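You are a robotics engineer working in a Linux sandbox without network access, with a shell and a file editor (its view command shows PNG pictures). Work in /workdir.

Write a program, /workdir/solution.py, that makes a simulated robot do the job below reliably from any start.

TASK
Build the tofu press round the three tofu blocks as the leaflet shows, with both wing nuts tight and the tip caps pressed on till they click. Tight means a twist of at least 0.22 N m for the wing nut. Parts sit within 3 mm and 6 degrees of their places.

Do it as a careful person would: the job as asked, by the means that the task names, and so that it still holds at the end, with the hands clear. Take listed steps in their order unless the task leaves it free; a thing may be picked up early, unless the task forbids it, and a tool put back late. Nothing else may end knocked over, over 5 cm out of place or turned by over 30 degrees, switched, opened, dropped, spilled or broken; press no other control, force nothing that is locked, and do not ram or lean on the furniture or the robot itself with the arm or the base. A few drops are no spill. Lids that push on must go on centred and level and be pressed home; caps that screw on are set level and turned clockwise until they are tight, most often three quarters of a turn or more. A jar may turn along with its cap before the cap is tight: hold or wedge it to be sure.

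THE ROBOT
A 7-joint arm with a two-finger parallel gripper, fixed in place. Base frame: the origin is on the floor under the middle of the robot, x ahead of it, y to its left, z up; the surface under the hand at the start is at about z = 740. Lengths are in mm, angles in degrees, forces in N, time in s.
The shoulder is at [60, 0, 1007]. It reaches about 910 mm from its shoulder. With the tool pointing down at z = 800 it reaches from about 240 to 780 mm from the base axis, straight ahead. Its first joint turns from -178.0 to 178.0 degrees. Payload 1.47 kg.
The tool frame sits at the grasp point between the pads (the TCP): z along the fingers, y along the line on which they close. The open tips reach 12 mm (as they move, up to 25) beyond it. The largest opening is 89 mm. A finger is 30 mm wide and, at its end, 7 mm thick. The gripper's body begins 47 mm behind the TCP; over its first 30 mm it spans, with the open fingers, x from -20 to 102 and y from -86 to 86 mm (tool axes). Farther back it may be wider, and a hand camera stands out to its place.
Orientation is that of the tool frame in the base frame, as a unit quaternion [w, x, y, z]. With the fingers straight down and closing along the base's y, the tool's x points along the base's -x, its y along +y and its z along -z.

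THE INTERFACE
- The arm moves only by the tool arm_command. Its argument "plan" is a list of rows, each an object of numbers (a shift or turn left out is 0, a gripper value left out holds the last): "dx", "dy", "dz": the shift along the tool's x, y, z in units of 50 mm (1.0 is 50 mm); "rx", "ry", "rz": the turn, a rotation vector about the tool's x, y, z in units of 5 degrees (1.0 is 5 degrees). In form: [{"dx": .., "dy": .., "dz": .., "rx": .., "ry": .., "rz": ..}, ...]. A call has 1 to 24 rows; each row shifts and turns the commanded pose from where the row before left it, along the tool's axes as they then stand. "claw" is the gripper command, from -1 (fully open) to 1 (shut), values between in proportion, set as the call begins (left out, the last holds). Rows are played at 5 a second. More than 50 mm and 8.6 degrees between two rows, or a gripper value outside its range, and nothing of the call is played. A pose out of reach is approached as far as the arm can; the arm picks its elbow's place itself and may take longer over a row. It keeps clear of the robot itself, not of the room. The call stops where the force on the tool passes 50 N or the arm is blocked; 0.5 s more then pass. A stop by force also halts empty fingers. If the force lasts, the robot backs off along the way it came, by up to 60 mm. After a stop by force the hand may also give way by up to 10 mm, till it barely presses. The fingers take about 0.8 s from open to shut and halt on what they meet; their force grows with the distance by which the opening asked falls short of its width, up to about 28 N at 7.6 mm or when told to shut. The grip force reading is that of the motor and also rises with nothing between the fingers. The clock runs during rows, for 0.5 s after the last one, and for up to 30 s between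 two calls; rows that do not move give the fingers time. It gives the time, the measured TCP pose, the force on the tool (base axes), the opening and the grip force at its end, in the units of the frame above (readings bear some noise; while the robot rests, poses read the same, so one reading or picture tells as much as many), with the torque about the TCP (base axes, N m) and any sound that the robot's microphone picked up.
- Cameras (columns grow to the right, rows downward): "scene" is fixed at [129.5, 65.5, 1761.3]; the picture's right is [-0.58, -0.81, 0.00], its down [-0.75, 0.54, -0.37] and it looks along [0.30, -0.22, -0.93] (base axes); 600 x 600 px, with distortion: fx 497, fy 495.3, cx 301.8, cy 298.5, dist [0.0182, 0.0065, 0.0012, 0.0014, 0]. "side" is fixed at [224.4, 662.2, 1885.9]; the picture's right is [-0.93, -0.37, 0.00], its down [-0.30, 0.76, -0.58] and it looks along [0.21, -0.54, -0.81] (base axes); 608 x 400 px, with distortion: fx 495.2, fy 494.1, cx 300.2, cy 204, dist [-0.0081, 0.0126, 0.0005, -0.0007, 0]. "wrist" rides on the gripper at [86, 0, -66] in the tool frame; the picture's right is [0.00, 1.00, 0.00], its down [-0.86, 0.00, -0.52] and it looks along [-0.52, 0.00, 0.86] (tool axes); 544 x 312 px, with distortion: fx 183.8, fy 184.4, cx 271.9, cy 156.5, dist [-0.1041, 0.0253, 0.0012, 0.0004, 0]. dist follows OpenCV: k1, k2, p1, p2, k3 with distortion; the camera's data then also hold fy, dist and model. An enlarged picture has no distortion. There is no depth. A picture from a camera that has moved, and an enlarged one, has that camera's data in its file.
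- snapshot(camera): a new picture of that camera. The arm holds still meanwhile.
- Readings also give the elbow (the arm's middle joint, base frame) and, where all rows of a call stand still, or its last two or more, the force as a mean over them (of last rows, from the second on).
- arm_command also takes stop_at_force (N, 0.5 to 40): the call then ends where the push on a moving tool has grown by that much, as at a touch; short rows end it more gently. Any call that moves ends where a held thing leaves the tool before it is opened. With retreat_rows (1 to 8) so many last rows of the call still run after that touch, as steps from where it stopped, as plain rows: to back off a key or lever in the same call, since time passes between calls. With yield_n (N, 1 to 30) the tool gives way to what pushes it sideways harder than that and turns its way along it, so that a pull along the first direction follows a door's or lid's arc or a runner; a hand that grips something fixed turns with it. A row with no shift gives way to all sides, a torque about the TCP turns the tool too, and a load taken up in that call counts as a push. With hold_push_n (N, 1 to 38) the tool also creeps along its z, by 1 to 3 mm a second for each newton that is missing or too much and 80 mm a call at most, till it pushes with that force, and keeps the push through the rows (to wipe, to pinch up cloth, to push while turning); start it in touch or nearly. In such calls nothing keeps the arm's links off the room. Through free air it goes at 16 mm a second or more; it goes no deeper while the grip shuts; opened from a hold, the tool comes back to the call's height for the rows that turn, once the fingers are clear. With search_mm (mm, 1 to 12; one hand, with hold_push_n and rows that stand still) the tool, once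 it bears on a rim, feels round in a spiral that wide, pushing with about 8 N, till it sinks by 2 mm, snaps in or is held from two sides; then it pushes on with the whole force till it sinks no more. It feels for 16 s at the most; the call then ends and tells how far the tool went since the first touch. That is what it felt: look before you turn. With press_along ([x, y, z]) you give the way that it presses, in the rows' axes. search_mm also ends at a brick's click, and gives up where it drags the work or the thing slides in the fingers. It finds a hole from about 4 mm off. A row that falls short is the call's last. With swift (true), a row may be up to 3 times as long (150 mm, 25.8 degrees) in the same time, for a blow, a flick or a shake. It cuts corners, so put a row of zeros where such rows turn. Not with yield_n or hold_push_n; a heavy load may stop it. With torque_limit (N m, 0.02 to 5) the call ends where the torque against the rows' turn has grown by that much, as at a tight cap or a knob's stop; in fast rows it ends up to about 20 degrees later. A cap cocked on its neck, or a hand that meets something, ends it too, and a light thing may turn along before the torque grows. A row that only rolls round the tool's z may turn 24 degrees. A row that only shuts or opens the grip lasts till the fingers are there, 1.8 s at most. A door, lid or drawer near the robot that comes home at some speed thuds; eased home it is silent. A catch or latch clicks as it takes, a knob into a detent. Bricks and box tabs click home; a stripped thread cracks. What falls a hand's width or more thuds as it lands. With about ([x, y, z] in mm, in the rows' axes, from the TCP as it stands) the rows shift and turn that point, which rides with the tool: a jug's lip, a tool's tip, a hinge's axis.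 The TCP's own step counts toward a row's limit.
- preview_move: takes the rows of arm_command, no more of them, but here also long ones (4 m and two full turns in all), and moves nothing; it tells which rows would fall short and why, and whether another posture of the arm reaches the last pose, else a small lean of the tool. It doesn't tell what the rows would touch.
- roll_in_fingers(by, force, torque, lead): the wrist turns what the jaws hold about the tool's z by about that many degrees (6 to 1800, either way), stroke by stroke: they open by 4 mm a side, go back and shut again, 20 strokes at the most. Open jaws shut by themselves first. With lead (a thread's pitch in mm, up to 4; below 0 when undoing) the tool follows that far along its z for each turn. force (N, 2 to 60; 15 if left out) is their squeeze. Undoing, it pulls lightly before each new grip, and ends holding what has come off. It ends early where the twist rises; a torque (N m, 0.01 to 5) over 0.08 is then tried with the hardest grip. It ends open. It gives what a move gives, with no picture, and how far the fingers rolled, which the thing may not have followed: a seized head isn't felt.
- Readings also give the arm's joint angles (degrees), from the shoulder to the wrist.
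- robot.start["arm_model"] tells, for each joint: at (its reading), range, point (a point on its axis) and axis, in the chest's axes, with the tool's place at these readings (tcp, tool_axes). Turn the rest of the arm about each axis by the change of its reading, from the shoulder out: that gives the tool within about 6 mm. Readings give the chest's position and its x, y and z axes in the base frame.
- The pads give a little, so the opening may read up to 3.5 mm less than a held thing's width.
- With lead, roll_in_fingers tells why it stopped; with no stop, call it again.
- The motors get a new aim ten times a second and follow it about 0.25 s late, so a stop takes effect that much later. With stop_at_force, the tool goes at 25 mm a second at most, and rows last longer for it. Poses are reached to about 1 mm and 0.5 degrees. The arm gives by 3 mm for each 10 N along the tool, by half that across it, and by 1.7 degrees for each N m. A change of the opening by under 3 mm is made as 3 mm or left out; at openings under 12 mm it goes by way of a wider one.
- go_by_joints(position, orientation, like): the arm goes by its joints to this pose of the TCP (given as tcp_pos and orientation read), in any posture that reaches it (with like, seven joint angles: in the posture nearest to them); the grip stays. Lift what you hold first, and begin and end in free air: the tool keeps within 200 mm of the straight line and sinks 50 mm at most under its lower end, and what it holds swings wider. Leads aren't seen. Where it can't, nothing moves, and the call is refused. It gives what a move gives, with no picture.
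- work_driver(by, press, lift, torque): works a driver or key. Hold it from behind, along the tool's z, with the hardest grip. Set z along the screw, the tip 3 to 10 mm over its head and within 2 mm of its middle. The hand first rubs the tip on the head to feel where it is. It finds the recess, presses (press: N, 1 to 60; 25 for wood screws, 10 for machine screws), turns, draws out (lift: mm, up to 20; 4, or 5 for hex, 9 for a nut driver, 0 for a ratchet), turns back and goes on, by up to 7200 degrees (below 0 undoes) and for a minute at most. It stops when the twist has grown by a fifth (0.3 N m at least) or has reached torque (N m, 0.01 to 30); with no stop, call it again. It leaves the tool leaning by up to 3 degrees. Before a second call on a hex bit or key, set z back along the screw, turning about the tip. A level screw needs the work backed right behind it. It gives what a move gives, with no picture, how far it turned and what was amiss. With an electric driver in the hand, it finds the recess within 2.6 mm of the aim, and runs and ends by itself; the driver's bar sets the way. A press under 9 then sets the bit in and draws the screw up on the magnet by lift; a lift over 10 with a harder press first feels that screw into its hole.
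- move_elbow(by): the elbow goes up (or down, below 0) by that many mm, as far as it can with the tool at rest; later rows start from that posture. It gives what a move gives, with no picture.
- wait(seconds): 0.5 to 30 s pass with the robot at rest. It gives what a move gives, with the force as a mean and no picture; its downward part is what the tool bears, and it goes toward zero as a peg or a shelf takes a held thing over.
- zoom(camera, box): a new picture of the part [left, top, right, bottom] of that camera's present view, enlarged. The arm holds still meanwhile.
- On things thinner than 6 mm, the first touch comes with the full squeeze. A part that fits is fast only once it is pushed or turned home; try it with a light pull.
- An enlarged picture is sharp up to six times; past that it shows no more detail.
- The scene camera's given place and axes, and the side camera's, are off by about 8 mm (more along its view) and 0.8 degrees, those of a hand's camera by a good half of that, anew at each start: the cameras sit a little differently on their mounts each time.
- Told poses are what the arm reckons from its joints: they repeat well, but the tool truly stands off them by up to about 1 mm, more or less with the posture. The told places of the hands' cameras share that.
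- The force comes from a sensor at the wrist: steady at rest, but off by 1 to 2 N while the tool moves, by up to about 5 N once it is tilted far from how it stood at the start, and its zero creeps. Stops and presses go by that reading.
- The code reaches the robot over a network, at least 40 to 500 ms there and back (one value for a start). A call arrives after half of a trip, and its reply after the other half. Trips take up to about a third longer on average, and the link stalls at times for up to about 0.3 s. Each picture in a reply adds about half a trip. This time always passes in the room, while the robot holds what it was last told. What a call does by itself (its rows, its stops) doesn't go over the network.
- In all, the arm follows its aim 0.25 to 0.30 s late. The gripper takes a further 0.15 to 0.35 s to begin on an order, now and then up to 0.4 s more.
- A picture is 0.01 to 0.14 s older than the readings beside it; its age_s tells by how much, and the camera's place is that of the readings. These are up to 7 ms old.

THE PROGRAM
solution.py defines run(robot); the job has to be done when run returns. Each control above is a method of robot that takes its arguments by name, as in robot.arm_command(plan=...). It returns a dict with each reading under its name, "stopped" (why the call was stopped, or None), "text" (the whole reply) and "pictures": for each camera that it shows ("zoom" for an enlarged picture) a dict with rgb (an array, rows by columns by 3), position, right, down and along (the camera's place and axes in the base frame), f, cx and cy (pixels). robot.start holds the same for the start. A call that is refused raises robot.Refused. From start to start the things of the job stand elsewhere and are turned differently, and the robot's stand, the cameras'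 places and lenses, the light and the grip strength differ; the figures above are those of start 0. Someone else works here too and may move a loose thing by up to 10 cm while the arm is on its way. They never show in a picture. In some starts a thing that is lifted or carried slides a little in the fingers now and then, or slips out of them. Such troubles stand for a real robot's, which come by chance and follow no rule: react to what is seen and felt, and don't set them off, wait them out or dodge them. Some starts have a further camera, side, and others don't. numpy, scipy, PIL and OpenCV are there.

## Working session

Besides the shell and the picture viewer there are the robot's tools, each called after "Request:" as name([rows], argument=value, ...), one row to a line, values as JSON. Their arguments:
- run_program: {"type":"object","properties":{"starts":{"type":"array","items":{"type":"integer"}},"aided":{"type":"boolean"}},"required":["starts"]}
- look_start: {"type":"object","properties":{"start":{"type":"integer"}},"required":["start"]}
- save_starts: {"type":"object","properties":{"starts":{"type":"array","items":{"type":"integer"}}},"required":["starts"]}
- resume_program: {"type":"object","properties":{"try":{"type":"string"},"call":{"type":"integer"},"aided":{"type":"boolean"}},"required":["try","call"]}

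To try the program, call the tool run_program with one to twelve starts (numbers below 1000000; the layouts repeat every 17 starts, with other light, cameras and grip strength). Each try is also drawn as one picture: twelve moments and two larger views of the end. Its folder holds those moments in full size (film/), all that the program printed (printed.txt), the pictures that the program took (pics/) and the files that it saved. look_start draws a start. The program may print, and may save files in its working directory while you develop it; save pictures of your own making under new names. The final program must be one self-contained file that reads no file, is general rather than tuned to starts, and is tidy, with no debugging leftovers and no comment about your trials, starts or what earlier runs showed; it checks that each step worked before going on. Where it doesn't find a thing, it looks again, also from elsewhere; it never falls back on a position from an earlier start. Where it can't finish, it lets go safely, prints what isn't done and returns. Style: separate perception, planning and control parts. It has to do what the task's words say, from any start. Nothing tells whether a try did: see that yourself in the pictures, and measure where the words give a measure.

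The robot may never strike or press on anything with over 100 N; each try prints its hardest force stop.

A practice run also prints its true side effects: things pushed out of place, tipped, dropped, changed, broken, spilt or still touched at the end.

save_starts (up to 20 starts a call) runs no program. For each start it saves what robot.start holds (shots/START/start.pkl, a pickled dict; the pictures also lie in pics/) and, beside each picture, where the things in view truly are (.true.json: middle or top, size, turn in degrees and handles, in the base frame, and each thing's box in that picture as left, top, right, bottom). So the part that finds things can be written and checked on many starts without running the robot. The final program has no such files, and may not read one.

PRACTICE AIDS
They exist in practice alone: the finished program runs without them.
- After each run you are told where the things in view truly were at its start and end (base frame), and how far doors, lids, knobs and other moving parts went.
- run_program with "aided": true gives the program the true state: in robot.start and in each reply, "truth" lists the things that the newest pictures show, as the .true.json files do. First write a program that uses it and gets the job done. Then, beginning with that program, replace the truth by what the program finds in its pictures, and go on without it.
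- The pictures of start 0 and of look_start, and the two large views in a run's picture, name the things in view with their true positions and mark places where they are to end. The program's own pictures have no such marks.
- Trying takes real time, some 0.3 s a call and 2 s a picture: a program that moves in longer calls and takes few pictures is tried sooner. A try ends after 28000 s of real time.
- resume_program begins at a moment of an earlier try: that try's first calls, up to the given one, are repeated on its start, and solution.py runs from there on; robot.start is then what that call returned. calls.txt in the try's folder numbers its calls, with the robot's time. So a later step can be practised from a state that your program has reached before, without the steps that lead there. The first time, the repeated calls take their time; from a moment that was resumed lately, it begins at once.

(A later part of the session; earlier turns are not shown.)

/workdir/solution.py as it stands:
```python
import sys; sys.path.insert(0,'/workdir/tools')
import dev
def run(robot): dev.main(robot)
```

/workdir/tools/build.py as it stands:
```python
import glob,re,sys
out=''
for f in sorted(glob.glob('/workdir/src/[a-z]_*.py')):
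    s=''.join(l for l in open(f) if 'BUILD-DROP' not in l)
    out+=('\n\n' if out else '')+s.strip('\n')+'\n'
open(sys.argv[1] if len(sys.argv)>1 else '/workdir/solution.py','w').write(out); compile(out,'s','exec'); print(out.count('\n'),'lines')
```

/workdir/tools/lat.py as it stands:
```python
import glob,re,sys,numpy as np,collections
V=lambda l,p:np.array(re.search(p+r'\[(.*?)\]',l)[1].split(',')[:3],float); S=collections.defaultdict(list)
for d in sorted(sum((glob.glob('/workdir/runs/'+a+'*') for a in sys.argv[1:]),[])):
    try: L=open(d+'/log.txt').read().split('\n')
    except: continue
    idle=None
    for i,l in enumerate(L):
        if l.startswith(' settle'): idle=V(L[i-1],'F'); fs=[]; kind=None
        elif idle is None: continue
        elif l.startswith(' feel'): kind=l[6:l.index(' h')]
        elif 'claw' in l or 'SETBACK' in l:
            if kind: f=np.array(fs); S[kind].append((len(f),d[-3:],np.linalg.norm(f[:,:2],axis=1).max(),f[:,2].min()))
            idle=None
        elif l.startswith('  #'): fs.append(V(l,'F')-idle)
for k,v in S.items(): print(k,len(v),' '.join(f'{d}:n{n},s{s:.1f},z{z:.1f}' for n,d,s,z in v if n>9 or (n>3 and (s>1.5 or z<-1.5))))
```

Request:
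run_program(starts=[159,160,161,162,163,164])

```text
start 159: the program ran to its end; ended at 1653 s after 1012 calls; force stops 0; side effects: none; picture: runs/042_start159/film.png
truly, at the start (base frame, mm): tofu press base middle [397.0, 339.0, 815.0], turned 28.0 degrees; drain plate middle [521.0, 162.0, 755.0], turned -78.0 degrees; tofu block middle [784.0, 282.0, 761.0], turned -40.0 degrees; tofu block middle [686.0, 281.0, 767.0], turned 84.0 degrees; tofu block middle [595.0, 305.0, 771.0], turned -112.0 degrees; long wall middle [204.0, 623.0, 780.0], turned -56.0 degrees; short wall middle [105.0, 555.0, 780.0], turned -56.0 degrees; long wall middle [253.0, 657.0, 780.0], turned -56.0 degrees; short wall middle [154.0, 589.0, 780.0], turned -56.0 degrees; press block middle [648.0, 113.0, 766.0], turned 45.0 degrees; cross bar middle [55.0, 521.0, 764.0], turned -56.0 degrees; nylon washer middle [498.0, 11.0, 754.0], turned 130.0 degrees; nylon washer middle [479.0, 71.0, 754.0], turned -159.0 degrees; wing nut middle [395.0, 110.0, 760.0], turned 45.0 degrees; tip cap middle [679.0, 68.0, 758.0], turned -114.0 degrees; wing nut middle [568.0, -76.0, 750.0], turned -164.0 degrees
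truly, at the end (base frame, mm): tofu press base middle [397.0, 339.0, 815.0], turned 28.0 degrees; drain plate middle [396.0, 338.0, 761.0], turned -153.0 degrees; tofu block middle [425.0, 354.0, 787.0], turned -152.0 degrees; tofu block middle [367.0, 323.0, 787.0], turned -152.0 degrees; tofu block middle [397.0, 339.0, 787.0], turned -152.0 degrees; long wall middle [413.0, 309.0, 786.0], turned -152.0 degrees; short wall middle [345.0, 311.0, 786.0], turned -62.0 degrees; long wall middle [381.0, 369.0, 786.0], turned -152.0 degrees; short wall middle [449.0, 365.0, 786.0], turned -62.0 degrees; press block middle [398.0, 339.0, 824.0], turned 28.0 degrees; cross bar middle [396.0, 338.0, 846.0], turned -152.0 degrees; nylon washer middle [484.0, 384.0, 856.0], turned 165.0 degrees; nylon washer middle [309.0, 293.0, 856.0], turned -134.0 degrees; wing nut middle [310.0, 293.0, 870.0], turned 125.0 degrees; tip cap middle [483.0, 384.0, 890.0], turned -74.0 degrees; wing nut middle [483.0, 384.0, 870.0], turned -60.0 degrees
The press is built: both wing nuts are tight and both caps have clicked on.
real 2284 cpu 178 calls 1012 MB 447

start 160: the program ran to its end; ended at 2284 s after 1212 calls; force stops 0; side effects: none; picture: runs/042_start160/film.png
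truly, at the start (base frame, mm): tofu press base middle [384.0, 358.0, 815.0], turned 175.0 degrees; drain plate middle [596.0, 235.0, 755.0], turned -45.0 degrees; tofu block middle [692.0, 351.0, 766.0], turned -56.0 degrees; tofu block middle [617.0, 325.0, 771.0], turned -106.0 degrees; tofu block middle [781.0, 223.0, 771.0], turned 85.0 degrees; long wall middle [237.0, 661.0, 780.0], turned -54.0 degrees; short wall middle [139.0, 592.0, 780.0], turned -54.0 degrees; long wall middle [286.0, 696.0, 780.0], turned -54.0 degrees; short wall middle [188.0, 627.0, 780.0], turned -54.0 degrees; press block middle [689.0, 52.0, 763.0], turned -119.0 degrees; cross bar middle [90.0, 557.0, 764.0], turned -54.0 degrees; nylon washer middle [489.0, 180.0, 754.0], turned 78.0 degrees; nylon washer middle [537.0, 22.0, 754.0], turned 78.0 degrees; wing nut middle [534.0, 204.0, 760.0], turned -47.0 degrees; tip cap middle [570.0, -26.0, 748.0], turned 132.0 degrees; wing nut middle [591.0, 148.0, 760.0], turned 151.0 degrees
truly, at the end (base frame, mm): tofu press base middle [384.0, 359.0, 815.0], turned 175.0 degrees; drain plate middle [384.0, 359.0, 761.0], turned -6.0 degrees; tofu block middle [417.0, 356.0, 787.0], turned 175.0 degrees; tofu block middle [385.0, 359.0, 787.0], turned 174.0 degrees; tofu block middle [352.0, 362.0, 787.0], turned -5.0 degrees; long wall middle [387.0, 392.0, 786.0], turned 174.0 degrees; short wall middle [441.0, 353.0, 786.0], turned -96.0 degrees; long wall middle [380.0, 325.0, 786.0], turned 174.0 degrees; short wall middle [326.0, 364.0, 786.0], turned -96.0 degrees; press block middle [384.0, 359.0, 824.0], turned 175.0 degrees; cross bar middle [383.0, 359.0, 846.0], turned 175.0 degrees; nylon washer middle [482.0,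 350.0, 856.0], turned 98.0 degrees; nylon washer middle [287.0, 368.0, 856.0], turned 150.0 degrees; wing nut middle [482.0, 349.0, 870.0], turned -150.0 degrees; tip cap middle [287.0, 368.0, 890.0], turned 137.0 degrees; wing nut middle [287.0, 368.0, 870.0], turned 148.0 degrees
The press is built: both wing nuts are tight and both caps have clicked on.
real 2910 cpu 194 calls 1212 MB 369

start 161: the program ran to its end; ended at 1642 s after 990 calls; force stops 0; side effects: none; picture: runs/042_start161/film.png
truly, at the start (base frame, mm): tofu press base middle [422.0, -128.0, 815.0], turned -158.0 degrees; drain plate middle [487.0, -354.0, 755.0], turned -90.0 degrees; tofu block middle [656.0, -331.0, 761.0], turned 159.0 degrees; tofu block middle [686.0, -472.0, 761.0], turned -93.0 degrees; tofu block middle [560.0, -395.0, 771.0], turned -171.0 degrees; long wall middle [546.0, 240.0, 780.0], turned -72.0 degrees; short wall middle [431.0, 204.0, 780.0], turned -72.0 degrees; long wall middle [603.0, 259.0, 780.0], turned -72.0 degrees; short wall middle [488.0, 222.0, 780.0], turned -72.0 degrees; press block middle [493.0, -566.0, 762.0], turned -117.0 degrees; cross bar middle [346.0, 195.0, 762.0], turned -57.0 degrees; nylon washer middle [421.0, -305.0, 754.0], turned 125.0 degrees; nylon washer middle [361.0, -559.0, 744.0], turned -19.0 degrees; wing nut middle [314.0, -312.0, 760.0], turned -17.0 degrees; tip cap middle [391.0, -444.0, 758.0], turned -113.0 degrees; wing nut middle [309.0, -396.0, 760.0], turned -171.0 degrees
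truly, at the end (base frame, mm): tofu press base middle [422.0, -128.0, 815.0], turned -158.0 degrees; drain plate middle [422.0, -128.0, 761.0], turned 22.0 degrees; tofu block middle [392.0, -141.0, 787.0], turned -158.0 degrees; tofu block middle [453.0, -116.0, 787.0], turned -158.0 degrees; tofu block middle [422.0, -129.0, 787.0], turned -158.0 degrees; long wall middle [435.0, -160.0, 786.0], turned -158.0 degrees; short wall middle [368.0, -150.0, 786.0], turned 112.0 degrees; long wall middle [409.0, -97.0, 786.0], turned -158.0 degrees; short wall middle [476.0, -106.0, 786.0], turned 112.0 degrees; press block middle [421.0, -128.0, 824.0], turned 22.0 degrees; cross bar middle [421.0, -128.0, 846.0], turned -158.0 degrees; nylon washer middle [332.0, -166.0, 856.0], turned 133.0 degrees; nylon washer middle [513.0, -91.0, 856.0], turned 53.0 degrees; wing nut middle [331.0, -165.0, 870.0], turned 42.0 degrees; tip cap middle [331.0, -165.0, 890.0], turned -97.0 degrees; wing nut middle [513.0, -91.0, 870.0], turned -107.0 degrees
The press is built: both wing nuts are tight and both caps have clicked on.
real 2259 cpu 173 calls 990 MB 483

start 162: the program ran to its end; ended at 1810 s after 1133 calls; force stops 0; side effects: none; picture: runs/042_start162/film.png
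truly, at the start (base frame, mm): tofu press base middle [523.0, -190.0, 815.0], turned -90.0 degrees; drain plate middle [454.0, -391.0, 755.0], turned 50.0 degrees; tofu block middle [642.0, -351.0, 761.0], turned -41.0 degrees; tofu block middle [728.0, -482.0, 761.0], turned 41.0 degrees; tofu block middle [541.0, -623.0, 755.0], turned -99.0 degrees; long wall middle [516.0, 131.0, 780.0], turned -89.0 degrees; short wall middle [396.0, 128.0, 780.0], turned -89.0 degrees; long wall middle [576.0, 133.0, 780.0], turned -89.0 degrees; short wall middle [456.0, 130.0, 780.0], turned -89.0 degrees; press block middle [488.0, -528.0, 766.0], turned 0.0 degrees; cross bar middle [336.0, 126.0, 764.0], turned -89.0 degrees; nylon washer middle [336.0, -386.0, 754.0], turned 33.0 degrees; nylon washer middle [287.0, -366.0, 750.0], turned -42.0 degrees; wing nut middle [316.0, -458.0, 760.0], turned -5.0 degrees; tip cap middle [463.0, -598.0, 748.0], turned 2.0 degrees; wing nut middle [346.0, -560.0, 760.0], turned -17.0 degrees
truly, at the end (base frame, mm): tofu press base middle [522.0, -190.0, 815.0], turned -90.0 degrees; drain plate middle [523.0, -190.0, 761.0], turned 90.0 degrees; tofu block middle [522.0, -190.0, 787.0], turned -90.0 degrees; tofu block middle [522.0, -157.0, 787.0], turned 90.0 degrees; tofu block middle [522.0, -223.0, 787.0], turned 91.0 degrees; long wall middle [556.0, -190.0, 786.0], turned 90.0 degrees; short wall middle [522.0, -248.0, 786.0], turned -180.0 degrees; long wall middle [488.0, -190.0, 786.0], turned 90.0 degrees; short wall middle [521.0, -132.0, 786.0], turned -180.0 degrees; press block middle [523.0, -191.0, 824.0], turned -90.0 degrees; cross bar middle [522.0, -189.0, 846.0], turned 90.0 degrees; nylon washer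 middle [523.0, -92.0, 856.0], turned 75.0 degrees; nylon washer middle [523.0, -288.0, 856.0], turned -64.0 degrees; wing nut middle [523.0, -288.0, 870.0], turned 49.0 degrees; tip cap middle [522.0, -92.0, 890.0], turned -137.0 degrees; wing nut middle [522.0, -92.0, 870.0], turned 80.0 degrees
The press is built: both wing nuts are tight and both caps have clicked on.
real 2424 cpu 183 calls 1133 MB 454

start 163: the program ran to its end; ended at 1845 s after 1056 calls; force stops 0; side effects: none; picture: runs/042_start163/film.png
truly, at the start (base frame, mm): tofu press base middle [533.0, -24.0, 815.0], turned 31.0 degrees; drain plate middle [488.0, -255.0, 755.0], turned -90.0 degrees; tofu block middle [627.0, -211.0, 768.0], turned 79.0 degrees; tofu block middle [545.0, -464.0, 761.0], turned -93.0 degrees; tofu block middle [663.0, -387.0, 761.0], turned 112.0 degrees; long wall middle [537.0, 313.0, 780.0], turned -94.0 degrees; short wall middle [417.0, 320.0, 780.0], turned -94.0 degrees; long wall middle [597.0, 309.0, 780.0], turned -94.0 degrees; short wall middle [477.0, 317.0, 780.0], turned -94.0 degrees; press block middle [313.0, -453.0, 763.0], turned 151.0 degrees; cross bar middle [357.0, 324.0, 764.0], turned -94.0 degrees; nylon washer middle [316.0, -202.0, 754.0], turned -11.0 degrees; nylon washer middle [471.0, -407.0, 754.0], turned -115.0 degrees; wing nut middle [365.0, -312.0, 760.0], turned 154.0 degrees; tip cap middle [425.0, -198.0, 758.0], turned -1.0 degrees; wing nut middle [316.0, -346.0, 760.0], turned 94.0 degrees
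truly, at the end (base frame, mm): tofu press base middle [533.0, -24.0, 815.0], turned 31.0 degrees; drain plate middle [532.0, -24.0, 761.0], turned 31.0 degrees; tofu block middle [533.0, -25.0, 787.0], turned 31.0 degrees; tofu block middle [504.0, -42.0, 787.0], turned 31.0 degrees; tofu block middle [561.0, -7.0, 787.0], turned 31.0 degrees; long wall middle [550.0, -53.0, 786.0], turned -148.0 degrees; short wall middle [483.0, -55.0, 786.0], turned 121.0 degrees; long wall middle [515.0, 5.0, 786.0], turned -148.0 degrees; short wall middle [582.0, 6.0, 786.0], turned 122.0 degrees; press block middle [533.0, -24.0, 824.0], turned -149.0 degrees; cross bar middle [533.0, -25.0, 846.0], turned -149.0 degrees; nylon washer middle [450.0, -76.0, 856.0], turned 13.0 degrees; nylon washer middle [617.0, 27.0, 856.0], turned -61.0 degrees; wing nut middle [616.0, 27.0, 870.0], turned -99.0 degrees; tip cap middle [616.0, 27.0, 890.0], turned 22.0 degrees; wing nut middle [449.0, -75.0, 870.0], turned 69.0 degrees
The press is built: both wing nuts are tight and both caps have clicked on.
real 2462 cpu 163 calls 1056 MB 371

start 164: the program ran to its end; ended at 1556 s after 1033 calls; force stops 0; side effects: none; picture: runs/042_start164/film.png
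truly, at the start (base frame, mm): tofu press base middle [491.0, -17.0, 815.0], turned -164.0 degrees; drain plate middle [496.0, -208.0, 755.0], turned -153.0 degrees; tofu block middle [642.0, -220.0, 761.0], turned -178.0 degrees; tofu block middle [715.0, -332.0, 761.0], turned 0.0 degrees; tofu block middle [687.0, -448.0, 761.0], turned -54.0 degrees; long wall middle [513.0, 261.0, 780.0], turned -94.0 degrees; short wall middle [394.0, 268.0, 780.0], turned -94.0 degrees; long wall middle [573.0, 257.0, 780.0], turned -94.0 degrees; short wall middle [454.0, 265.0, 780.0], turned -94.0 degrees; press block middle [450.0, -464.0, 762.0], turned -31.0 degrees; cross bar middle [360.0, 301.0, 762.0], turned 86.0 degrees; nylon washer middle [382.0, -318.0, 754.0], turned 105.0 degrees; nylon washer middle [348.0, -261.0, 754.0], turned -146.0 degrees; wing nut middle [437.0, -368.0, 760.0], turned -154.0 degrees; tip cap middle [296.0, -412.0, 758.0], turned -27.0 degrees; wing nut middle [490.0, -296.0, 760.0], turned -20.0 degrees
truly, at the end (base frame, mm): tofu press base middle [491.0, -17.0, 815.0], turned -164.0 degrees; drain plate middle [491.0, -17.0, 761.0], turned -164.0 degrees; tofu block middle [491.0, -16.0, 787.0], turned -164.0 degrees; tofu block middle [460.0, -26.0, 787.0], turned -164.0 degrees; tofu block middle [523.0, -8.0, 787.0], turned 16.0 degrees; long wall middle [501.0, -49.0, 786.0], turned -164.0 degrees; short wall middle [435.0, -33.0, 786.0], turned 106.0 degrees; long wall middle [481.0, 16.0, 786.0], turned -164.0 degrees; short wall middle [547.0, 0.0, 786.0], turned 106.0 degrees; press block middle [490.0, -17.0, 824.0], turned 16.0 degrees; cross bar middle [491.0, -16.0, 846.0], turned 16.0 degrees; nylon washer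 middle [585.0, 11.0, 856.0], turned 151.0 degrees; nylon washer middle [397.0, -43.0, 856.0], turned -112.0 degrees; wing nut middle [585.0, 11.0, 870.0], turned -97.0 degrees; tip cap middle [397.0, -44.0, 890.0], turned 34.0 degrees; wing nut middle [397.0, -44.0, 870.0], turned 66.0 degrees
The press is built: both wing nuts are tight and both caps have clicked on.
real 2162 cpu 181 calls 1033 MB 449
```

```bash
cd /workdir && python tools/sb.py 042; python tools/lat.py 042; grep -c tight runs/042*/log.txt; grep -h "heard" runs/042*/log.txt | sed 's/.*heard=//' | sort | uniq -c; ls runs/042_start160
```

```text
042_159 |T moved@227x2
042_160 |P slid@104 |T stage@265x2 |L slip@480 |N slip@823
042_161 |T stage@250
042_162 |T stage@202 slip@277x2 |C stage@994 slip@1015 refused@1024 a move was refused (it found no@1024 stage@1069
042_163 refused@79 a move was refused (it found no@79 |S slip@455
042_164 |T moved@242x2
drain plate 6 
tofu block 18 
long wall 12 
short wall 12 163:n23,s0.7,z-0.4
press block 6 
cross bar 6 
nylon washer 12 
wing nut 12 
tip cap 12 
runs/042_start159/log.txt:2
runs/042_start160/log.txt:2
runs/042_start161/log.txt:2
runs/042_start162/log.txt:2
runs/042_start163/log.txt:2
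runs/042_start164/log.txt:2
     12 snap']
calls.txt
film
film.png
log.txt
pics
printed.txt
rec.pkl
solution.py
start.pkl
```

View /workdir/runs/042_start160/film.png

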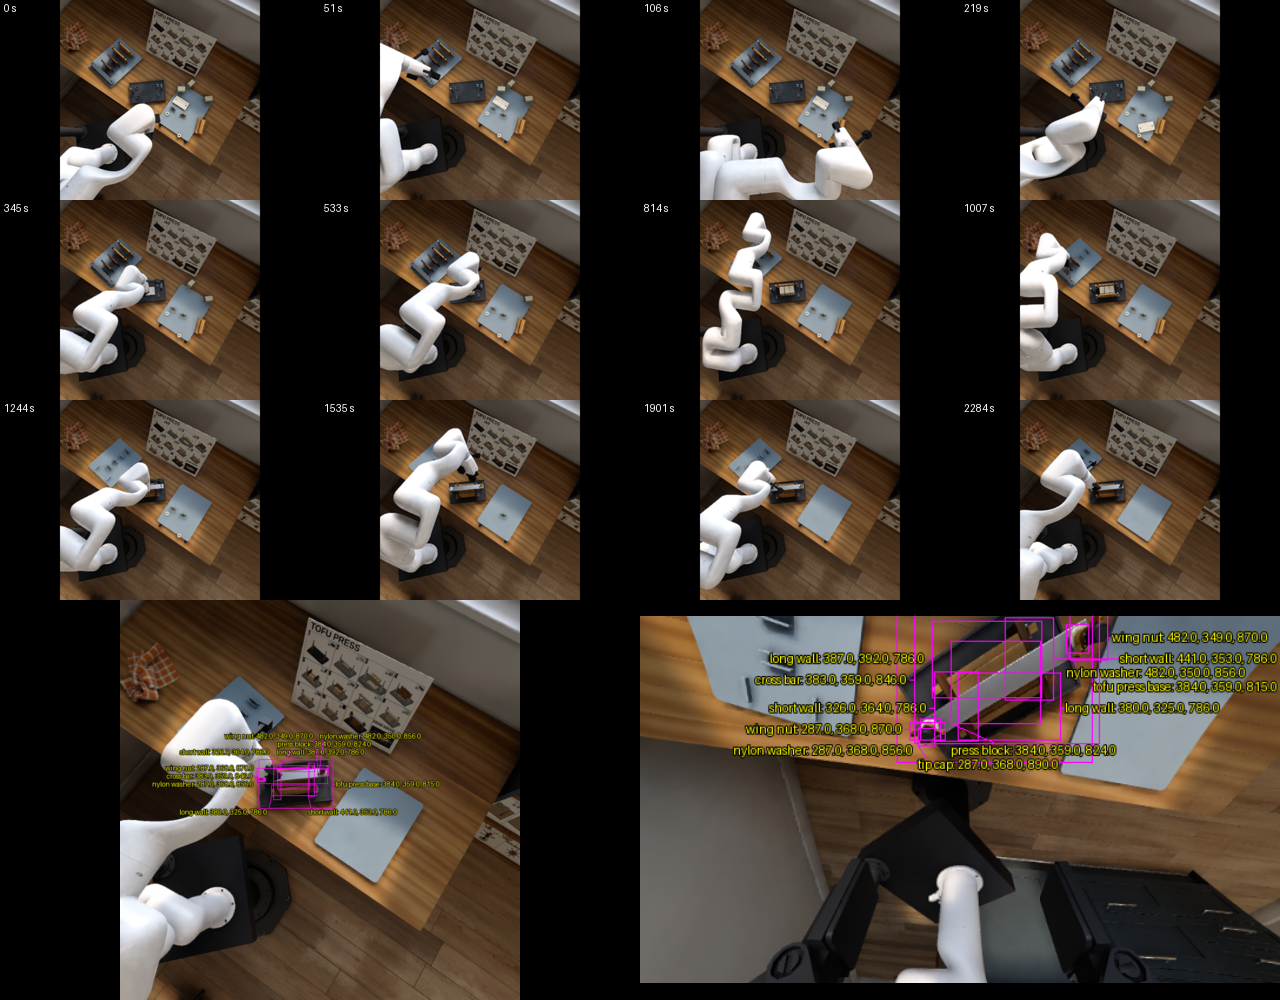

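```bash
cd /workdir && python tools/build.py && cp solution.py fallback_solution.py && sed -n 1,535p solution.py
```

```text
2426 lines
"""Builds the tofu press round the three tofu blocks, in the order of the leaflet.

The file has five parts: geometry and part models, perception, planning, control, and the job.
Lengths are in mm and angles in degrees. A pose is a 4 x 4 matrix in the robot's base frame.
"""
import collections
import functools
import itertools
from dataclasses import dataclass, field

import cv2
import numpy as np
from scipy.spatial.transform import Rotation

# ======================================================================================
# Geometry
# ======================================================================================

X, Y, Z = np.eye(3)


def unit(v):
    v = np.asarray(v, float)
    return v / np.maximum(np.linalg.norm(v, axis=-1, keepdims=True), 1e-12)


def wrap(angle, period=360.0):
    return (angle + period / 2) % period - period / 2


def turn(axis, angle):
    """The rotation matrix for a turn about an axis."""
    return cv2.Rodrigues(unit(axis) * np.radians(angle))[0]


def turn_vector(rotation):
    """The rotation vector of a matrix, in degrees."""
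    return np.degrees(Rotation.from_matrix(rotation[:3, :3]).as_rotvec())


def turn_between(a, b):
    """The least rotation that takes direction a to direction b."""
    axis = np.cross(a, b)
    return turn(axis if np.linalg.norm(axis) > 1e-9 else np.cross(a, np.roll(a, 1)), angle_between(a, b))


def angle_between(a, b):
    return float(np.degrees(np.arccos(np.clip(unit(a) @ unit(b), -1, 1))))


def heading(v):
    return float(np.degrees(np.arctan2(v[1], v[0])))


def leaning(bearing, tilt):
    """The direction that leans from straight up toward a heading."""
    return turn(Z, bearing) @ turn(Y, tilt) @ Z


def pose(position=(0, 0, 0), rotation=None):
    result = np.eye(4)
    result[:3, 3] = position
    if rotation is not None:
        result[:3, :3] = rotation
    return result


def inverse(frame):
    return pose(-frame[:3, :3].T @ frame[:3, 3], frame[:3, :3].T)


def apply(frame, points):
    return np.asarray(points, float) @ frame[:3, :3].T + frame[:3, 3]


def shifted(frame, shift):
    return pose(frame[:3, 3] + shift, frame[:3, :3])


def nudged(frame, step):
    """A pose shifted by step[:3] and turned about its own origin by step[3:] (radians)."""
    return pose(frame[:3, 3] + step[:3], cv2.Rodrigues(np.array(step[3:6], float))[0] @ frame[:3, :3])


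def offset(a, b):
    """The step by which one pose is nudged into another."""
    return np.r_[b[:3, 3] - a[:3, 3], np.radians(turn_vector(b[:3, :3] @ a[:3, :3].T))]


def gap(a, b):
    """How far two poses lie apart: (mm, degrees)."""
    chord = np.linalg.norm(a[:3, :3] - b[:3, :3]) / np.sqrt(8)
    return float(np.linalg.norm(a[:3, 3] - b[:3, 3])), float(np.degrees(2 * np.arcsin(min(chord, 1))))


def grid(*axes):
    return np.stack(np.meshgrid(*axes, indexing="ij"), -1).reshape(-1, len(axes)).astype(float)


def spaced(low, high, step):
    return np.linspace(low, high, max(2, int(np.ceil((high - low) / step)) + 1))


class Shape:
    """A shape: convex solids, and sample points on the edges that a camera can see.

    An edge sample is a row: point, tangent, the normals of its two faces, the radius by which the
    edge is rounded, its side (+1 or -1 on the outline of a cylinder, else 0) and its weight.
    The slack is how far the edges of a soft thing may lie off.
    """

    def __init__(self, spacing, slack=0.0):
        self.spacing, self.slack = spacing, slack
        self.edges = np.zeros((0, 15))
        self.solids = []
        self.corners, self.cores = np.zeros((2, 0, 3))

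    def _add(self, points, tangent, first, second, radius=0.0, side=0.0, weight=1.0):
        rows = np.zeros((len(points), 15))
        rows[:, 0:3], rows[:, 3:6], rows[:, 6:9], rows[:, 9:12] = points, tangent, first, second
        rows[:, 12], rows[:, 13], rows[:, 14] = radius, side, weight
        self.edges = np.vstack([self.edges, rows])

    def _along(self, a, b):
        count = max(1, int(round(np.linalg.norm(b - a) / self.spacing)))
        return a + np.outer((np.arange(count) + 0.5) / count, b - a)

    def _solid(self, normals, corners):
        normals = np.asarray(normals, float)
        self.solids.append((normals, (corners @ normals.T).max(0)))
        self.corners, self.cores = np.vstack([self.corners, corners]), np.vstack([self.cores, corners.mean(0)])

    def line(self, a, b, first, second, radius=0.0, weight=1.0):
        a, b = np.asarray(a, float), np.asarray(b, float)
        inset = radius * (first + second) / (1 + first @ second)
        self._add(self._along(a, b) - inset, unit(b - a), first, second, radius, 0, weight)
        return self

    def ring(self, centre, radius, first, second, rounding=0.0, weight=1.0):
        """A circular edge about z between two faces, given by their slopes (90 looks up, 0 outward)."""
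        count = max(8, 2 * int(np.pi * radius / min(self.spacing, 2.0)))
        angles = 2 * np.pi * (np.arange(count) + 0.5) / count
        out = np.stack([np.cos(angles), np.sin(angles), 0 * angles], 1)
        a, b = (np.cos(slope) * out + np.sin(slope) * Z for slope in np.radians([first, second]))
        self._add(centre + radius * out - rounding * (a + b), np.cross(Z, out), a, b, rounding, 0, weight)
        return self

    def flank(self, x, y, radius, low, high, weight=1.0):
        """The outline of an upright round side."""
        for side in (-1, 1):
            self._add(self._along(np.array([x, y, low]), np.array([x, y, high])), Z, X, X, radius, side, weight)
        return self

    def rod(self, x, y, radius, low, high, weight=1.0):
        """An upright cylinder, without the rings at its ends."""
        self.flank(x, y, radius, low + 0.5, high - 0.5, weight)
        out = np.array([turn(Z, a)[:, 0] for a in range(0, 360, 30)])
        corners = np.vstack([radius * out @ turn(Z, 15) + [x, y, z] for z in (low, high)])
        self._solid(np.vstack([out, Z, -Z]), corners)
        return self

    def block(self, low, high):
        """A box that is solid but shows no edges of its own."""
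        self._solid(np.vstack([np.eye(3), -np.eye(3)]), grid(*zip(low, high)))
        return self

    def slab(self, outline, low, high, rounding=0.0, weight=1.0, solid=False, skip=()):
        """An outline in x and z (anticlockwise), drawn out along y from low to high."""
        points = np.array([[x, 0, z] for x, z in outline], float)
        sides = unit(np.roll(points, -1, 0) - points)
        normals = np.cross(Y, sides)
        for i, (a, b) in enumerate(zip(points, np.roll(points, -1, 0))):
            if i in skip:
                continue
            self.line(a + low * Y, b + low * Y, normals[i], -Y, rounding, weight)
            self.line(a + high * Y, b + high * Y, normals[i], Y, rounding, weight)
            if sides[i] @ normals[i - 1] < -0.9:
                self.line(a + low * Y, a + high * Y, normals[i - 1], normals[i], rounding, weight)
        if solid:
            self._solid(np.vstack([normals, Y, -Y]), np.vstack([points + low * Y, points + high * Y]))
        return self

    def box(self, a, b, rounding=0.0, weight=1.0):
        (x0, y0, z0), (x1, y1, z1) = np.minimum(a, b), np.maximum(a, b)
        self.slab([(x0, z0), (x1, z0), (x1, z1), (x0, z1)], y0, y1, rounding, weight)
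        return self.block((x0, y0, z0), (x1, y1, z1))

    def join(self, other, frame):
        """Adds another shape at a pose."""
        rotation, edges = frame[:3, :3].T, other.edges
        self._add(apply(frame, edges[:, :3]), *(edges[:, i:i + 3] @ rotation for i in (3, 6, 9)), *edges[:, 12:].T)
        self.solids += [(normals @ rotation, offsets + normals @ rotation @ frame[:3, 3]) for normals, offsets in other.solids]
        return self

    def bounds(self):
        return np.array([self.corners.min(0), self.corners.max(0)])

    def planes(self):
        """The normals and offsets of all faces, and the index of each solid's first face."""
        normals, offsets = zip(*self.solids)
        return np.vstack(normals), np.concatenate(offsets), np.cumsum([0] + [len(o) for o in offsets[:-1]])

    def skin(self):
        """Points spread over the shape's edges and round sides."""
        limb = self.edges[self.edges[:, 13] > 0]
        sides = [limb[:, :3] + limb[:, 12:13] * turn(Z, a)[:, 0] for a in range(0, 360, 60)]
        return np.vstack([self.corners, self.edges[self.edges[:, 13] == 0, :3]] + sides)

    def hull(self):
        """The skin, and points spread over the faces as well."""
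        points, inside = [self.skin], grid(*[spaced(low, high, 6) for low, high in self.bounds.T])
        for normals, offsets in self.solids:
            beyond = inside @ normals.T - offsets
            near = np.abs(beyond.max(1) + 3) <= 3.01
            points.append((inside - normals[beyond.argmax(1)] * beyond.max(1, keepdims=True))[near])
        return np.vstack(points)

    def distance(self, points):
        """About how far points (in the shape's frame) lie outside it; below 0 inside."""
        normals, offsets, firsts = self.planes
        return np.maximum.reduceat(normals @ points.T - offsets[:, None], firsts).min(0)

    def touches(self, points, margin):
        """Whether any of the points (in the shape's frame) comes nearer than a margin."""
        near = points[((points > self.bounds[0] - margin) & (points < self.bounds[1] + margin)).all(1)]
        return len(near) > 0 and self.distance(near).min() < margin

    def hides(self, eye, points, grow=-0.35):
        """Which points the shape hides from the eye (all in the shape's frame)."""
        normals, offsets, firsts = self.planes
        rate = normals @ (eye - points).T + 1e-9
        meet = ((offsets + grow)[:, None] - normals @ points.T) / rate
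        enter = np.maximum.reduceat(np.where(rate < 0, meet, 0), firsts)
        leave = np.minimum.reduceat(np.where(rate > 0, meet, 1), firsts)
        return (enter < leave).any(0)

    def seen_from(self, eye):
        """The visible edge samples: points, tangents, outward directions, weights, and which are outline."""
        e = self.edges
        point, tangent, first, second, side = e[:, 0:3], e[:, 3:6], e[:, 6:9], e[:, 9:12], e[:, 13]
        sight = unit(eye - point)
        a, b = (first * sight).sum(1), (second * sight).sum(1)
        across = unit(np.cross(tangent, sight))
        middle = unit(first + second)
        across *= np.where(side != 0, side, np.where((across * middle).sum(1) < 0, -1, 1))[:, None]
        outline = (side != 0) | (np.minimum(a, b) < 0.0)
        point = point + e[:, 12:13] * np.where(outline[:, None], across, middle)
        seen = ((side != 0) | (np.maximum(a, b) > 0.06)) & (np.abs((tangent * sight).sum(1)) < 0.96)
        sharp = np.where(side[:, None] != 0, point, e[:, 0:3] + 1.4 * e[:, 12:13] * middle)
        seen[seen] = ~self.hides(eye, sharp[seen])
        weight = e[:, 14] * np.linalg.norm(np.cross(tangent, sight), axis=1)
        weight *= np.where(outline | ((first * second).sum(1) > 0.99), 1.0, 0.35)
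        return point[seen], tangent[seen], across[seen], weight[seen], outline[seen]


# ======================================================================================
# Models: the hand, the parts of the press, and where the leaflet puts them
# ======================================================================================

WIDEST = 88.8
PAD_HALF_WIDTH, PAD_LENGTH = 15.0, 37.0
CAMERA_MOUNT = pose((86.5, 0, -66.6), [[0, -0.856, -0.517], [1, 0, 0], [0, -0.517, 0.856]])

# Heights and distances in the frame of the press, whose origin is the middle of its underside.
FLOOR, POST_X, SHOULDER, POST_TOP = 16.0, 98.0, 100.0, 150.0
WALL_X, WALL_Y, TOFU_PITCH = 58.0, 34.0, 33.0
TOFU_SIZE, THREAD_PITCH, MAT_THICKNESS = np.array([31.0, 50.0, 42.0]), 1.25, 10.0


def tip_depth(opening):
    """How far the finger tips reach beyond the TCP: they swing on links of 55 mm."""
    return np.sqrt(55.0 ** 2 - (opening / 2 - 8.9) ** 2) - 30.2


def gripper_shape(opening, whole=True):
    """The whole hand, or just its fingers, in the tool frame. All but the fingers has some room to spare."""
    return _gripper_shape(round(float(opening)), whole)


@functools.lru_cache(maxsize=None)
def _gripper_shape(opening, whole):
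    shape, inner, tip = Shape(8), opening / 2, tip_depth(opening)
    for side in (-1, 1):
        shape.box((-16, side * inner, tip - 38), (16, side * (inner + 6.8), tip))
        shape.box((-8.5, side * (inner + 6), tip - 40), (8.5, side * (inner + 15), tip - 7.5))
        shape.box((-18, side * min(inner + 2, 25), -50), (18, side * (inner + 21), tip - 38))
        shape.box((-12, side * (inner + 20), -90), (12, side * (58 + 0.75 * inner), tip - 47))
    if whole:
        shape.spacing = 20
        shape.box((-22, -57, -77), (22, 57, -45.5)).box((-56, -18, -116), (-30, 18, -78))
        shape.slab([(-42, -155), (42, -155), (33, -75), (-33, -75)], -57, 57, solid=True)
        shape.slab([(30, -145), (119, -105), (104, -61), (72, -66), (30, -118)], -17, 17, solid=True)
    return shape


def base_shape():
    shape = Shape(6).block((-125, -75, 0), (125, 75, FLOOR))
    for side in (-1, 1):
        shape.box((-125, side * 75, 0), (125, side * 70.3, 20), 0.4, 0.5)
        shape.box((side * 125, -75, 0), (side * 120.3, 75, 20), 0.4, 0.5)
    shape.spacing = 3
    for side in (-1, 1):
        x = side * POST_X
        shape.rod(x, 0, 6.9, FLOOR, SHOULDER, 0.4).ring((x, 0, SHOULDER - 0.4), 6.9, 90, 0, 0.3)
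        shape.rod(x, 0, 3.9, SHOULDER, POST_TOP - 1).ring((x, 0, POST_TOP), 3.0, 90, 90)
        shape.rod(side * 40, 0, 2.9, FLOOR, 23).ring((side * 40, 0, 23.8), 2.3, 90, 45)
        for y in (-WALL_Y, WALL_Y):
            shape.box((side * 75.6, y - 9.4, FLOOR), (side * 80, y + 9.4, 27), 0.4)
            for cheek in (-1, 1):
                shape.box((side * 75.6, y + cheek * 5.5, FLOOR), (side * 65.3, y + cheek * 9.4, 27), 0.4)
    return shape


def plate_shape():
    shape = Shape(3).box((-52, -28, -5), (52, 28, 5), 0.3)
    for x, y, face in itertools.product(range(-40, 41, 16), (-16, 0, 16), (-1, 1)):
        shape.ring((x, y, 5 * face), 3.5 if abs(x) == 40 and y == 0 else 1.7, 90 * face, 90 * face, weight=0.5)
    return shape


def tofu_shape(size):
    return Shape(3, slack=0.7).box(-size / 2, size / 2, 1.7)


def wall_shape(half_length, slot_x, up):
    """A wall with two slots to half its height, which open upward (up 1) or downward (-1)."""
    inner, outer = slot_x - 5.6, slot_x + 5.6
    half = [(half_length, -30), (half_length, 30), (outer, 30), (outer, -0.4), (inner, -0.4), (inner, 30)]
    outline = half + [(-x, z) for x, z in half[::-1]]
    shape = Shape(3.3).slab([(up * x, up * z) for x, z in outline], -5, 5, 0.4)
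    for left, right, top in ((-half_length, half_length, -0.4), (-half_length, -outer, 30),
                             (-inner, inner, 30), (outer, half_length, 30)):
        low, high = sorted((-30 * up, top * up))
        shape.block((left, -5, low), (right, 5, high))
    return shape


def bar_shape():
    shape = Shape(4).box((-113, -14, -6), (113, 14, 6), 0.4)
    for side, face in itertools.product((-1, 1), repeat=2):
        shape.ring((side * POST_X, 0, 6 * face), 4.7, 90 * face, 90 * face)
    return shape


def washer_shape():
    shape = Shape(2).rod(0, 0, 12.05, -3.5, 3.5).block((-8, -8, -4), (8, 8, 4))
    for face in (-1, 1):
        shape.ring((0, 0, 3.5 * face), 12.05, 90 * face, 0).ring((0, 0, 3.4 * face), 4.45, 90 * face, 90 * face)
    return shape


def nut_shape():
    shape = Shape(1.9).rod(0, 0, 9, -10, 2.2).ring((0, 0, 2.7), 9, 90, 0, 0.6).ring((0, 0, -10), 9, -90, 0, 0.6)
    shape.ring((0, 0, 2.1), 4.3, 90, 90).ring((0, 0, -9.8), 4.3, -90, -90)
    wing = [(8.5, -8), (19.8, -3.8), (20.6, 7.3), (18.6, 9.6), (13.4, 9.9), (8.5, 2.6)]
    for outline in (wing, [(-x, z) for x, z in wing[::-1]]):
        shape.slab(outline, -1.9, 1.9, 0.3, solid=True, skip=[5])
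    return shape


def cap_shape():
    """The closed end is chamfered and the open end is sharp; the outline there tells them apart."""
    shape = Shape(2).rod(0, 0, 7.8, -8, 7).block((-4.5, -4.5, 0), (4.5, 4.5, 8))
    shape.ring((0, 0, 7), 7.8, 45, 0).ring((0, 0, 8), 6.5, 90, 45).ring((0, 0, -8), 7.8, -90, 0)
    return shape.ring((0, 0, 8), 5.8, 90, 90, weight=0.4).ring((0, 0, -8), 5.6, -90, -90, weight=0.4)


def leaflet_shape():
    """The leaflet's board in the plane of x and y, with the prop behind it."""
    return Shape(12).slab([(-150, 0), (-25, -216), (150, 0)], -211, 211, solid=True, skip=[0, 1]).line(
        (-150, -211, 0), (-150, 211, 0), Z, -X).line((150, -211, 0), (150, 211, 0), Z, X)


def rack_shape():
    """The ribs that carry the bar (at -x) and the walls on one of the mats, in that mat's frame."""
    shape = Shape(5).box((-140, -64, 5), (-100, -56, 13)).box((-140, 56, 5), (-100, 64, 13))
    for x, side in itertools.product((-60, 0, 60, 120), (-1, 1)):
        shape.box((x + side * 6, -24, 5), (x + side * 10, 24, 13))
    return shape


@dataclass(eq=False)
class Hold:
    """A way to take a part: the line on which the fingers close, the width, and the face they touch."""

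    axis: np.ndarray
    width: float
    face: np.ndarray
    depths: tuple
    offsets: tuple


def flat_hold(axis, width, low, high, depths, offsets):
    return Hold(axis, width, grid(*[spaced(a, b, 1.5) if a < b else [a] for a, b in zip(low, high)]),
                depths, offsets)


@dataclass(eq=False)
class Kind:
    """A kind of part, in a frame at its middle with z up as it is built in.

    rests: the directions that can point up when it lies on a level face, the handiest first
    leans: the same when it leans on a mat's edge
    levels: the heights above the table on which it usually lies
    entry: from how high above its place it has to go straight down
    grain: the step in which it is searched for
    slides: heights above its place at which it may be let go; it slides down to the first by itself
    """

    name: str
    shape: Shape
    colour: str
    places: list
    holds: list
    rests: tuple
    entry: float
    grain: float
    slides: tuple = (0,)
    leans: tuple = ()
    levels: tuple = (0, MAT_THICKNESS)
    reversible: bool = False
    round: bool = False
    on_post: bool = False

    @property
    def radius(self):
        return float(np.linalg.norm(self.shape.corners, axis=1).max())

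    def below(self, rotation):
        """How far the part reaches below its middle when it is turned so."""
        return float(-(self.shape.corners @ rotation[2, :3]).min())

    def righted(self, frame):
        """Of the poses that look alike, the one whose z points up the most."""
        return frame @ pose(rotation=turn(Y, 180)) if self.reversible and frame[2, 2] < 0 else frame

    def twins(self):
        """The turns that leave the part as it is."""
        flips = [np.eye(3), turn(Y, 180)][:1 + self.reversible]
        return [pose(rotation=turn(Z, a) @ flip) for flip in flips for a in (0, 180)]

    def ups(self, rest):
        """The directions in the part that are as good as a given one."""
        return np.unique([np.round(twin[:3, :3] @ rest, 3) + 0 for twin in self.twins()], axis=0)

    def squared(self, frame):
        """The same pose of a round part, with its y level."""
        return frame @ pose(rotation=turn(Z, heading(frame[2, :3]) * self.round))

    def resting(self, frame):
        """The index of the rest that comes nearest to a pose."""
        return int(np.argmax([(self.ups(rest) @ self.squared(frame)[2, :3]).max() for rest in self.rests]))

    def levelled(self, frame, rank=None):
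        """The nearest pose in which the part lies on a level face, in the rest with a given index or in any."""
        ups = self.ups(self.rests[self.resting(frame) if rank is None else rank]) @ self.squared(frame)[:3, :3].T
        return pose(frame[:3, 3], turn_between(ups[ups[:, 2].argmax()], Z) @ frame[:3, :3])

    def mismatch(self, frame, other):
        """How far (mm) the part's surface lies apart in two poses, at the most."""
        if self.round:
            tilt = angle_between(frame[:3, 2], other[:3, 2])
            angle = min(tilt, 180 - tilt) if self.reversible else tilt
        else:
            angle = min(gap(frame @ twin, other)[1] for twin in self.twins())
        return gap(frame, other)[0] + self.radius * np.radians(angle)

    def error(self, frame, goal):
        """How far a pose is from a goal or from one that looks alike: (mm, degrees)."""
        if self.reversible and frame[:3, 2] @ goal[:3, 2] < 0:
            frame = frame @ pose(rotation=turn(Y, 180))
        if self.on_post:
            return gap(frame, goal)[0], angle_between(frame[:3, 2], goal[:3, 2])
        return min(gap(frame @ pose(rotation=turn(Z, a)), goal) for a in (0, 180))


def on_posts(height):
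    return [pose((side * POST_X, 0, height)) for side in (-1, 1)]


PLATE = Kind("drain plate", plate_shape(), "white", [pose((0, 0, FLOOR + 5))],
             [flat_hold(Y, 56, (-52, 0, -5), (52, 0, 5), (8.3, 7, 5.5), (0, 8, 16, 22, 28, 36))],
             rests=(Z,), entry=13, grain=5, reversible=True)
TOFU = Kind("tofu block", tofu_shape(TOFU_SIZE), "cream",
            [pose((x, 0, FLOOR + 31)) for x in (0, -TOFU_PITCH, TOFU_PITCH)],
            [flat_hold(Y, 50, (-15, 0, -20), (15, 0, 20), (32, 26, 20), (0, 4, 8)),
             flat_hold(Z, 42, (-15, -24, 0), (15, 24, 0), (32, 26, 20), (0, 6, 12)),
             flat_hold(X, 31, (0, -24, -20), (0, 24, 20), (32, 26, 20), (0, 6, 12))],
            rests=(Z, X, Y), entry=46, grain=4.5, leans=((0.35, 0, 0.94), (0, 0.25, 0.97)), reversible=True)
LONG_WALL = Kind("long wall", wall_shape(75, WALL_X, 1), "wood",
                 [pose((0, side * WALL_Y, FLOOR + 30)) for side in (-1, 1)],
                 [flat_hold(Y, 10, (-52, 0, 0), (52, 0, 30), (20, 12, 8), (0, 8, 16, 26, 38)),
                  flat_hold(Z, 60, (-75, -5, 0), (75, 5, 0), (45, 30, 8.3), (0, 8, 25, 45, 60))],
                 rests=(Z, X, Y), entry=56, grain=5, slides=(0, 2.2, 4, 6))
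SHORT_WALL = Kind("short wall", wall_shape(51, WALL_Y, -1), "dark wood",
                  [pose((side * WALL_X, 0, FLOOR + 30), turn(Z, 90)) for side in (-1, 1)],
                  [flat_hold(Y, 10, (-51, 0, 0), (51, 0, 30), (20, 12, 8), (0, 9, 19, 30, 38)),
                   flat_hold(Z, 60, (-51, -5, 0), (51, 5, 0), (30, 20, 8.3), (0, 8, 22, 36))],
                  rests=(Z, X, Y), entry=64, grain=5, slides=(0, 5, 10, 14, 16))
BLOCK = Kind("press block", Shape(4).box((-52, -28, -16), (52, 28, -5.5), 0.5).box((-45, -11, -5.5), (45, 11, 16), 0.6),
             "wood", [pose((0, 0, FLOOR + 68))],
             [flat_hold(Y, 22, (-45, 0, -5), (45, 0, 16), (17, 13, 9), (0, 8, 16, 24, 32)),
              flat_hold(Y, 56, (-52, 0, -16), (52, 0, -6), (30, 18, 9), (0, 11, 24, 38)),
              flat_hold(Z, 10.5, (-52, 14, -10.75), (52, 28, -10.75), (13, 9), (0, 15, 30)),
              flat_hold(Z, 32, (-45, -11, 0), (45, 11, 0), (22, 14, 9), (0, 15, 30))],
             rests=(Z, (0, 0.785, -0.62), (0.951, 0, -0.31), -Z), entry=13, grain=6)
BAR = Kind("cross bar", bar_shape(), "steel", [pose((0, 0, SHOULDER + 6))],
           [flat_hold(Y, 28, (-80, 0, -6), (80, 0, 6), (10, 8, 6, 4.5), (0, 12, 24, 40, 60)),
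            flat_hold(Z, 12, (-80, -14, 0), (80, 14, 0), (16, 11, 7), (0, 12, 24, 40, 60))],
           rests=(Z, Y), entry=55, grain=7, leans=((0, 0.45, 0.9),), levels=(0, 10, 18), reversible=True)
WASHER = Kind("nylon washer", washer_shape(), "white", on_posts(SHOULDER + 16),
              [flat_hold(Y, 24, (0, 0, -3), (0, 0, 3), (5.6, 4.5, 3.2, 2), (0, 4, 7, 10))],
              rests=(Z, X), entry=43, grain=2.5, slides=(0, 3, 8, 16, 24), leans=((0.68, 0, 0.73),),
              reversible=True, round=True, on_post=True)
NUT = Kind("wing nut", nut_shape(), "brass", on_posts(SHOULDER + 30),
           [flat_hold(X, 41.1, (0, 0, -3), (0, 0, 7.5), (13, 10, 7, 4, 2), (0, 4, 7, 10)),
            flat_hold(Y, 18, (0, 0, -9), (0, 0, 2), (10, 7.5, 4), (0, 4, 8)),
            flat_hold(Z, 20, (-12, 0, 0), (12, 0, 0), (7, 4), (0,))],
           rests=(Z, Y, (0, 0.74, -0.67), -Z), entry=35, grain=3, slides=(8, 13, 18),
           leans=((0.5, 0, 0.87), (0, 0.5, 0.87)), on_post=True)
CAP = Kind("tip cap", cap_shape(), "black", on_posts(POST_TOP - 0.5),
           [flat_hold(Y, 16, (0, 0, -7), (0, 0, 6.5), (11, 9, 6.5, 4.5, 2.5), (0, 4, 7, 10)),
            flat_hold(Z, 16, (-5, -5, 0), (5, 5, 0), (11, 8, 5), (0, 4, 8))],
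           rests=(Z, X, -Z), entry=14, grain=2.5, slides=(1,), round=True, on_post=True)

LEAFLET_ORDER = (PLATE, TOFU, LONG_WALL, SHORT_WALL, BLOCK, BAR, WASHER, NUT, CAP)
BASE = Kind("base", base_shape(), "slate", [], [], rests=(Z,), entry=0, grain=9)
MAT = Kind("mat", Shape(10).box((-160, -125, -5), (160, 125, 5), 0.5), "mat", [], [], rests=(Z,), entry=0, grain=12)
LEAFLET = Kind("leaflet", leaflet_shape(), "paper", [], [], rests=((0.866, 0, 0.5),), entry=0, grain=18)
```

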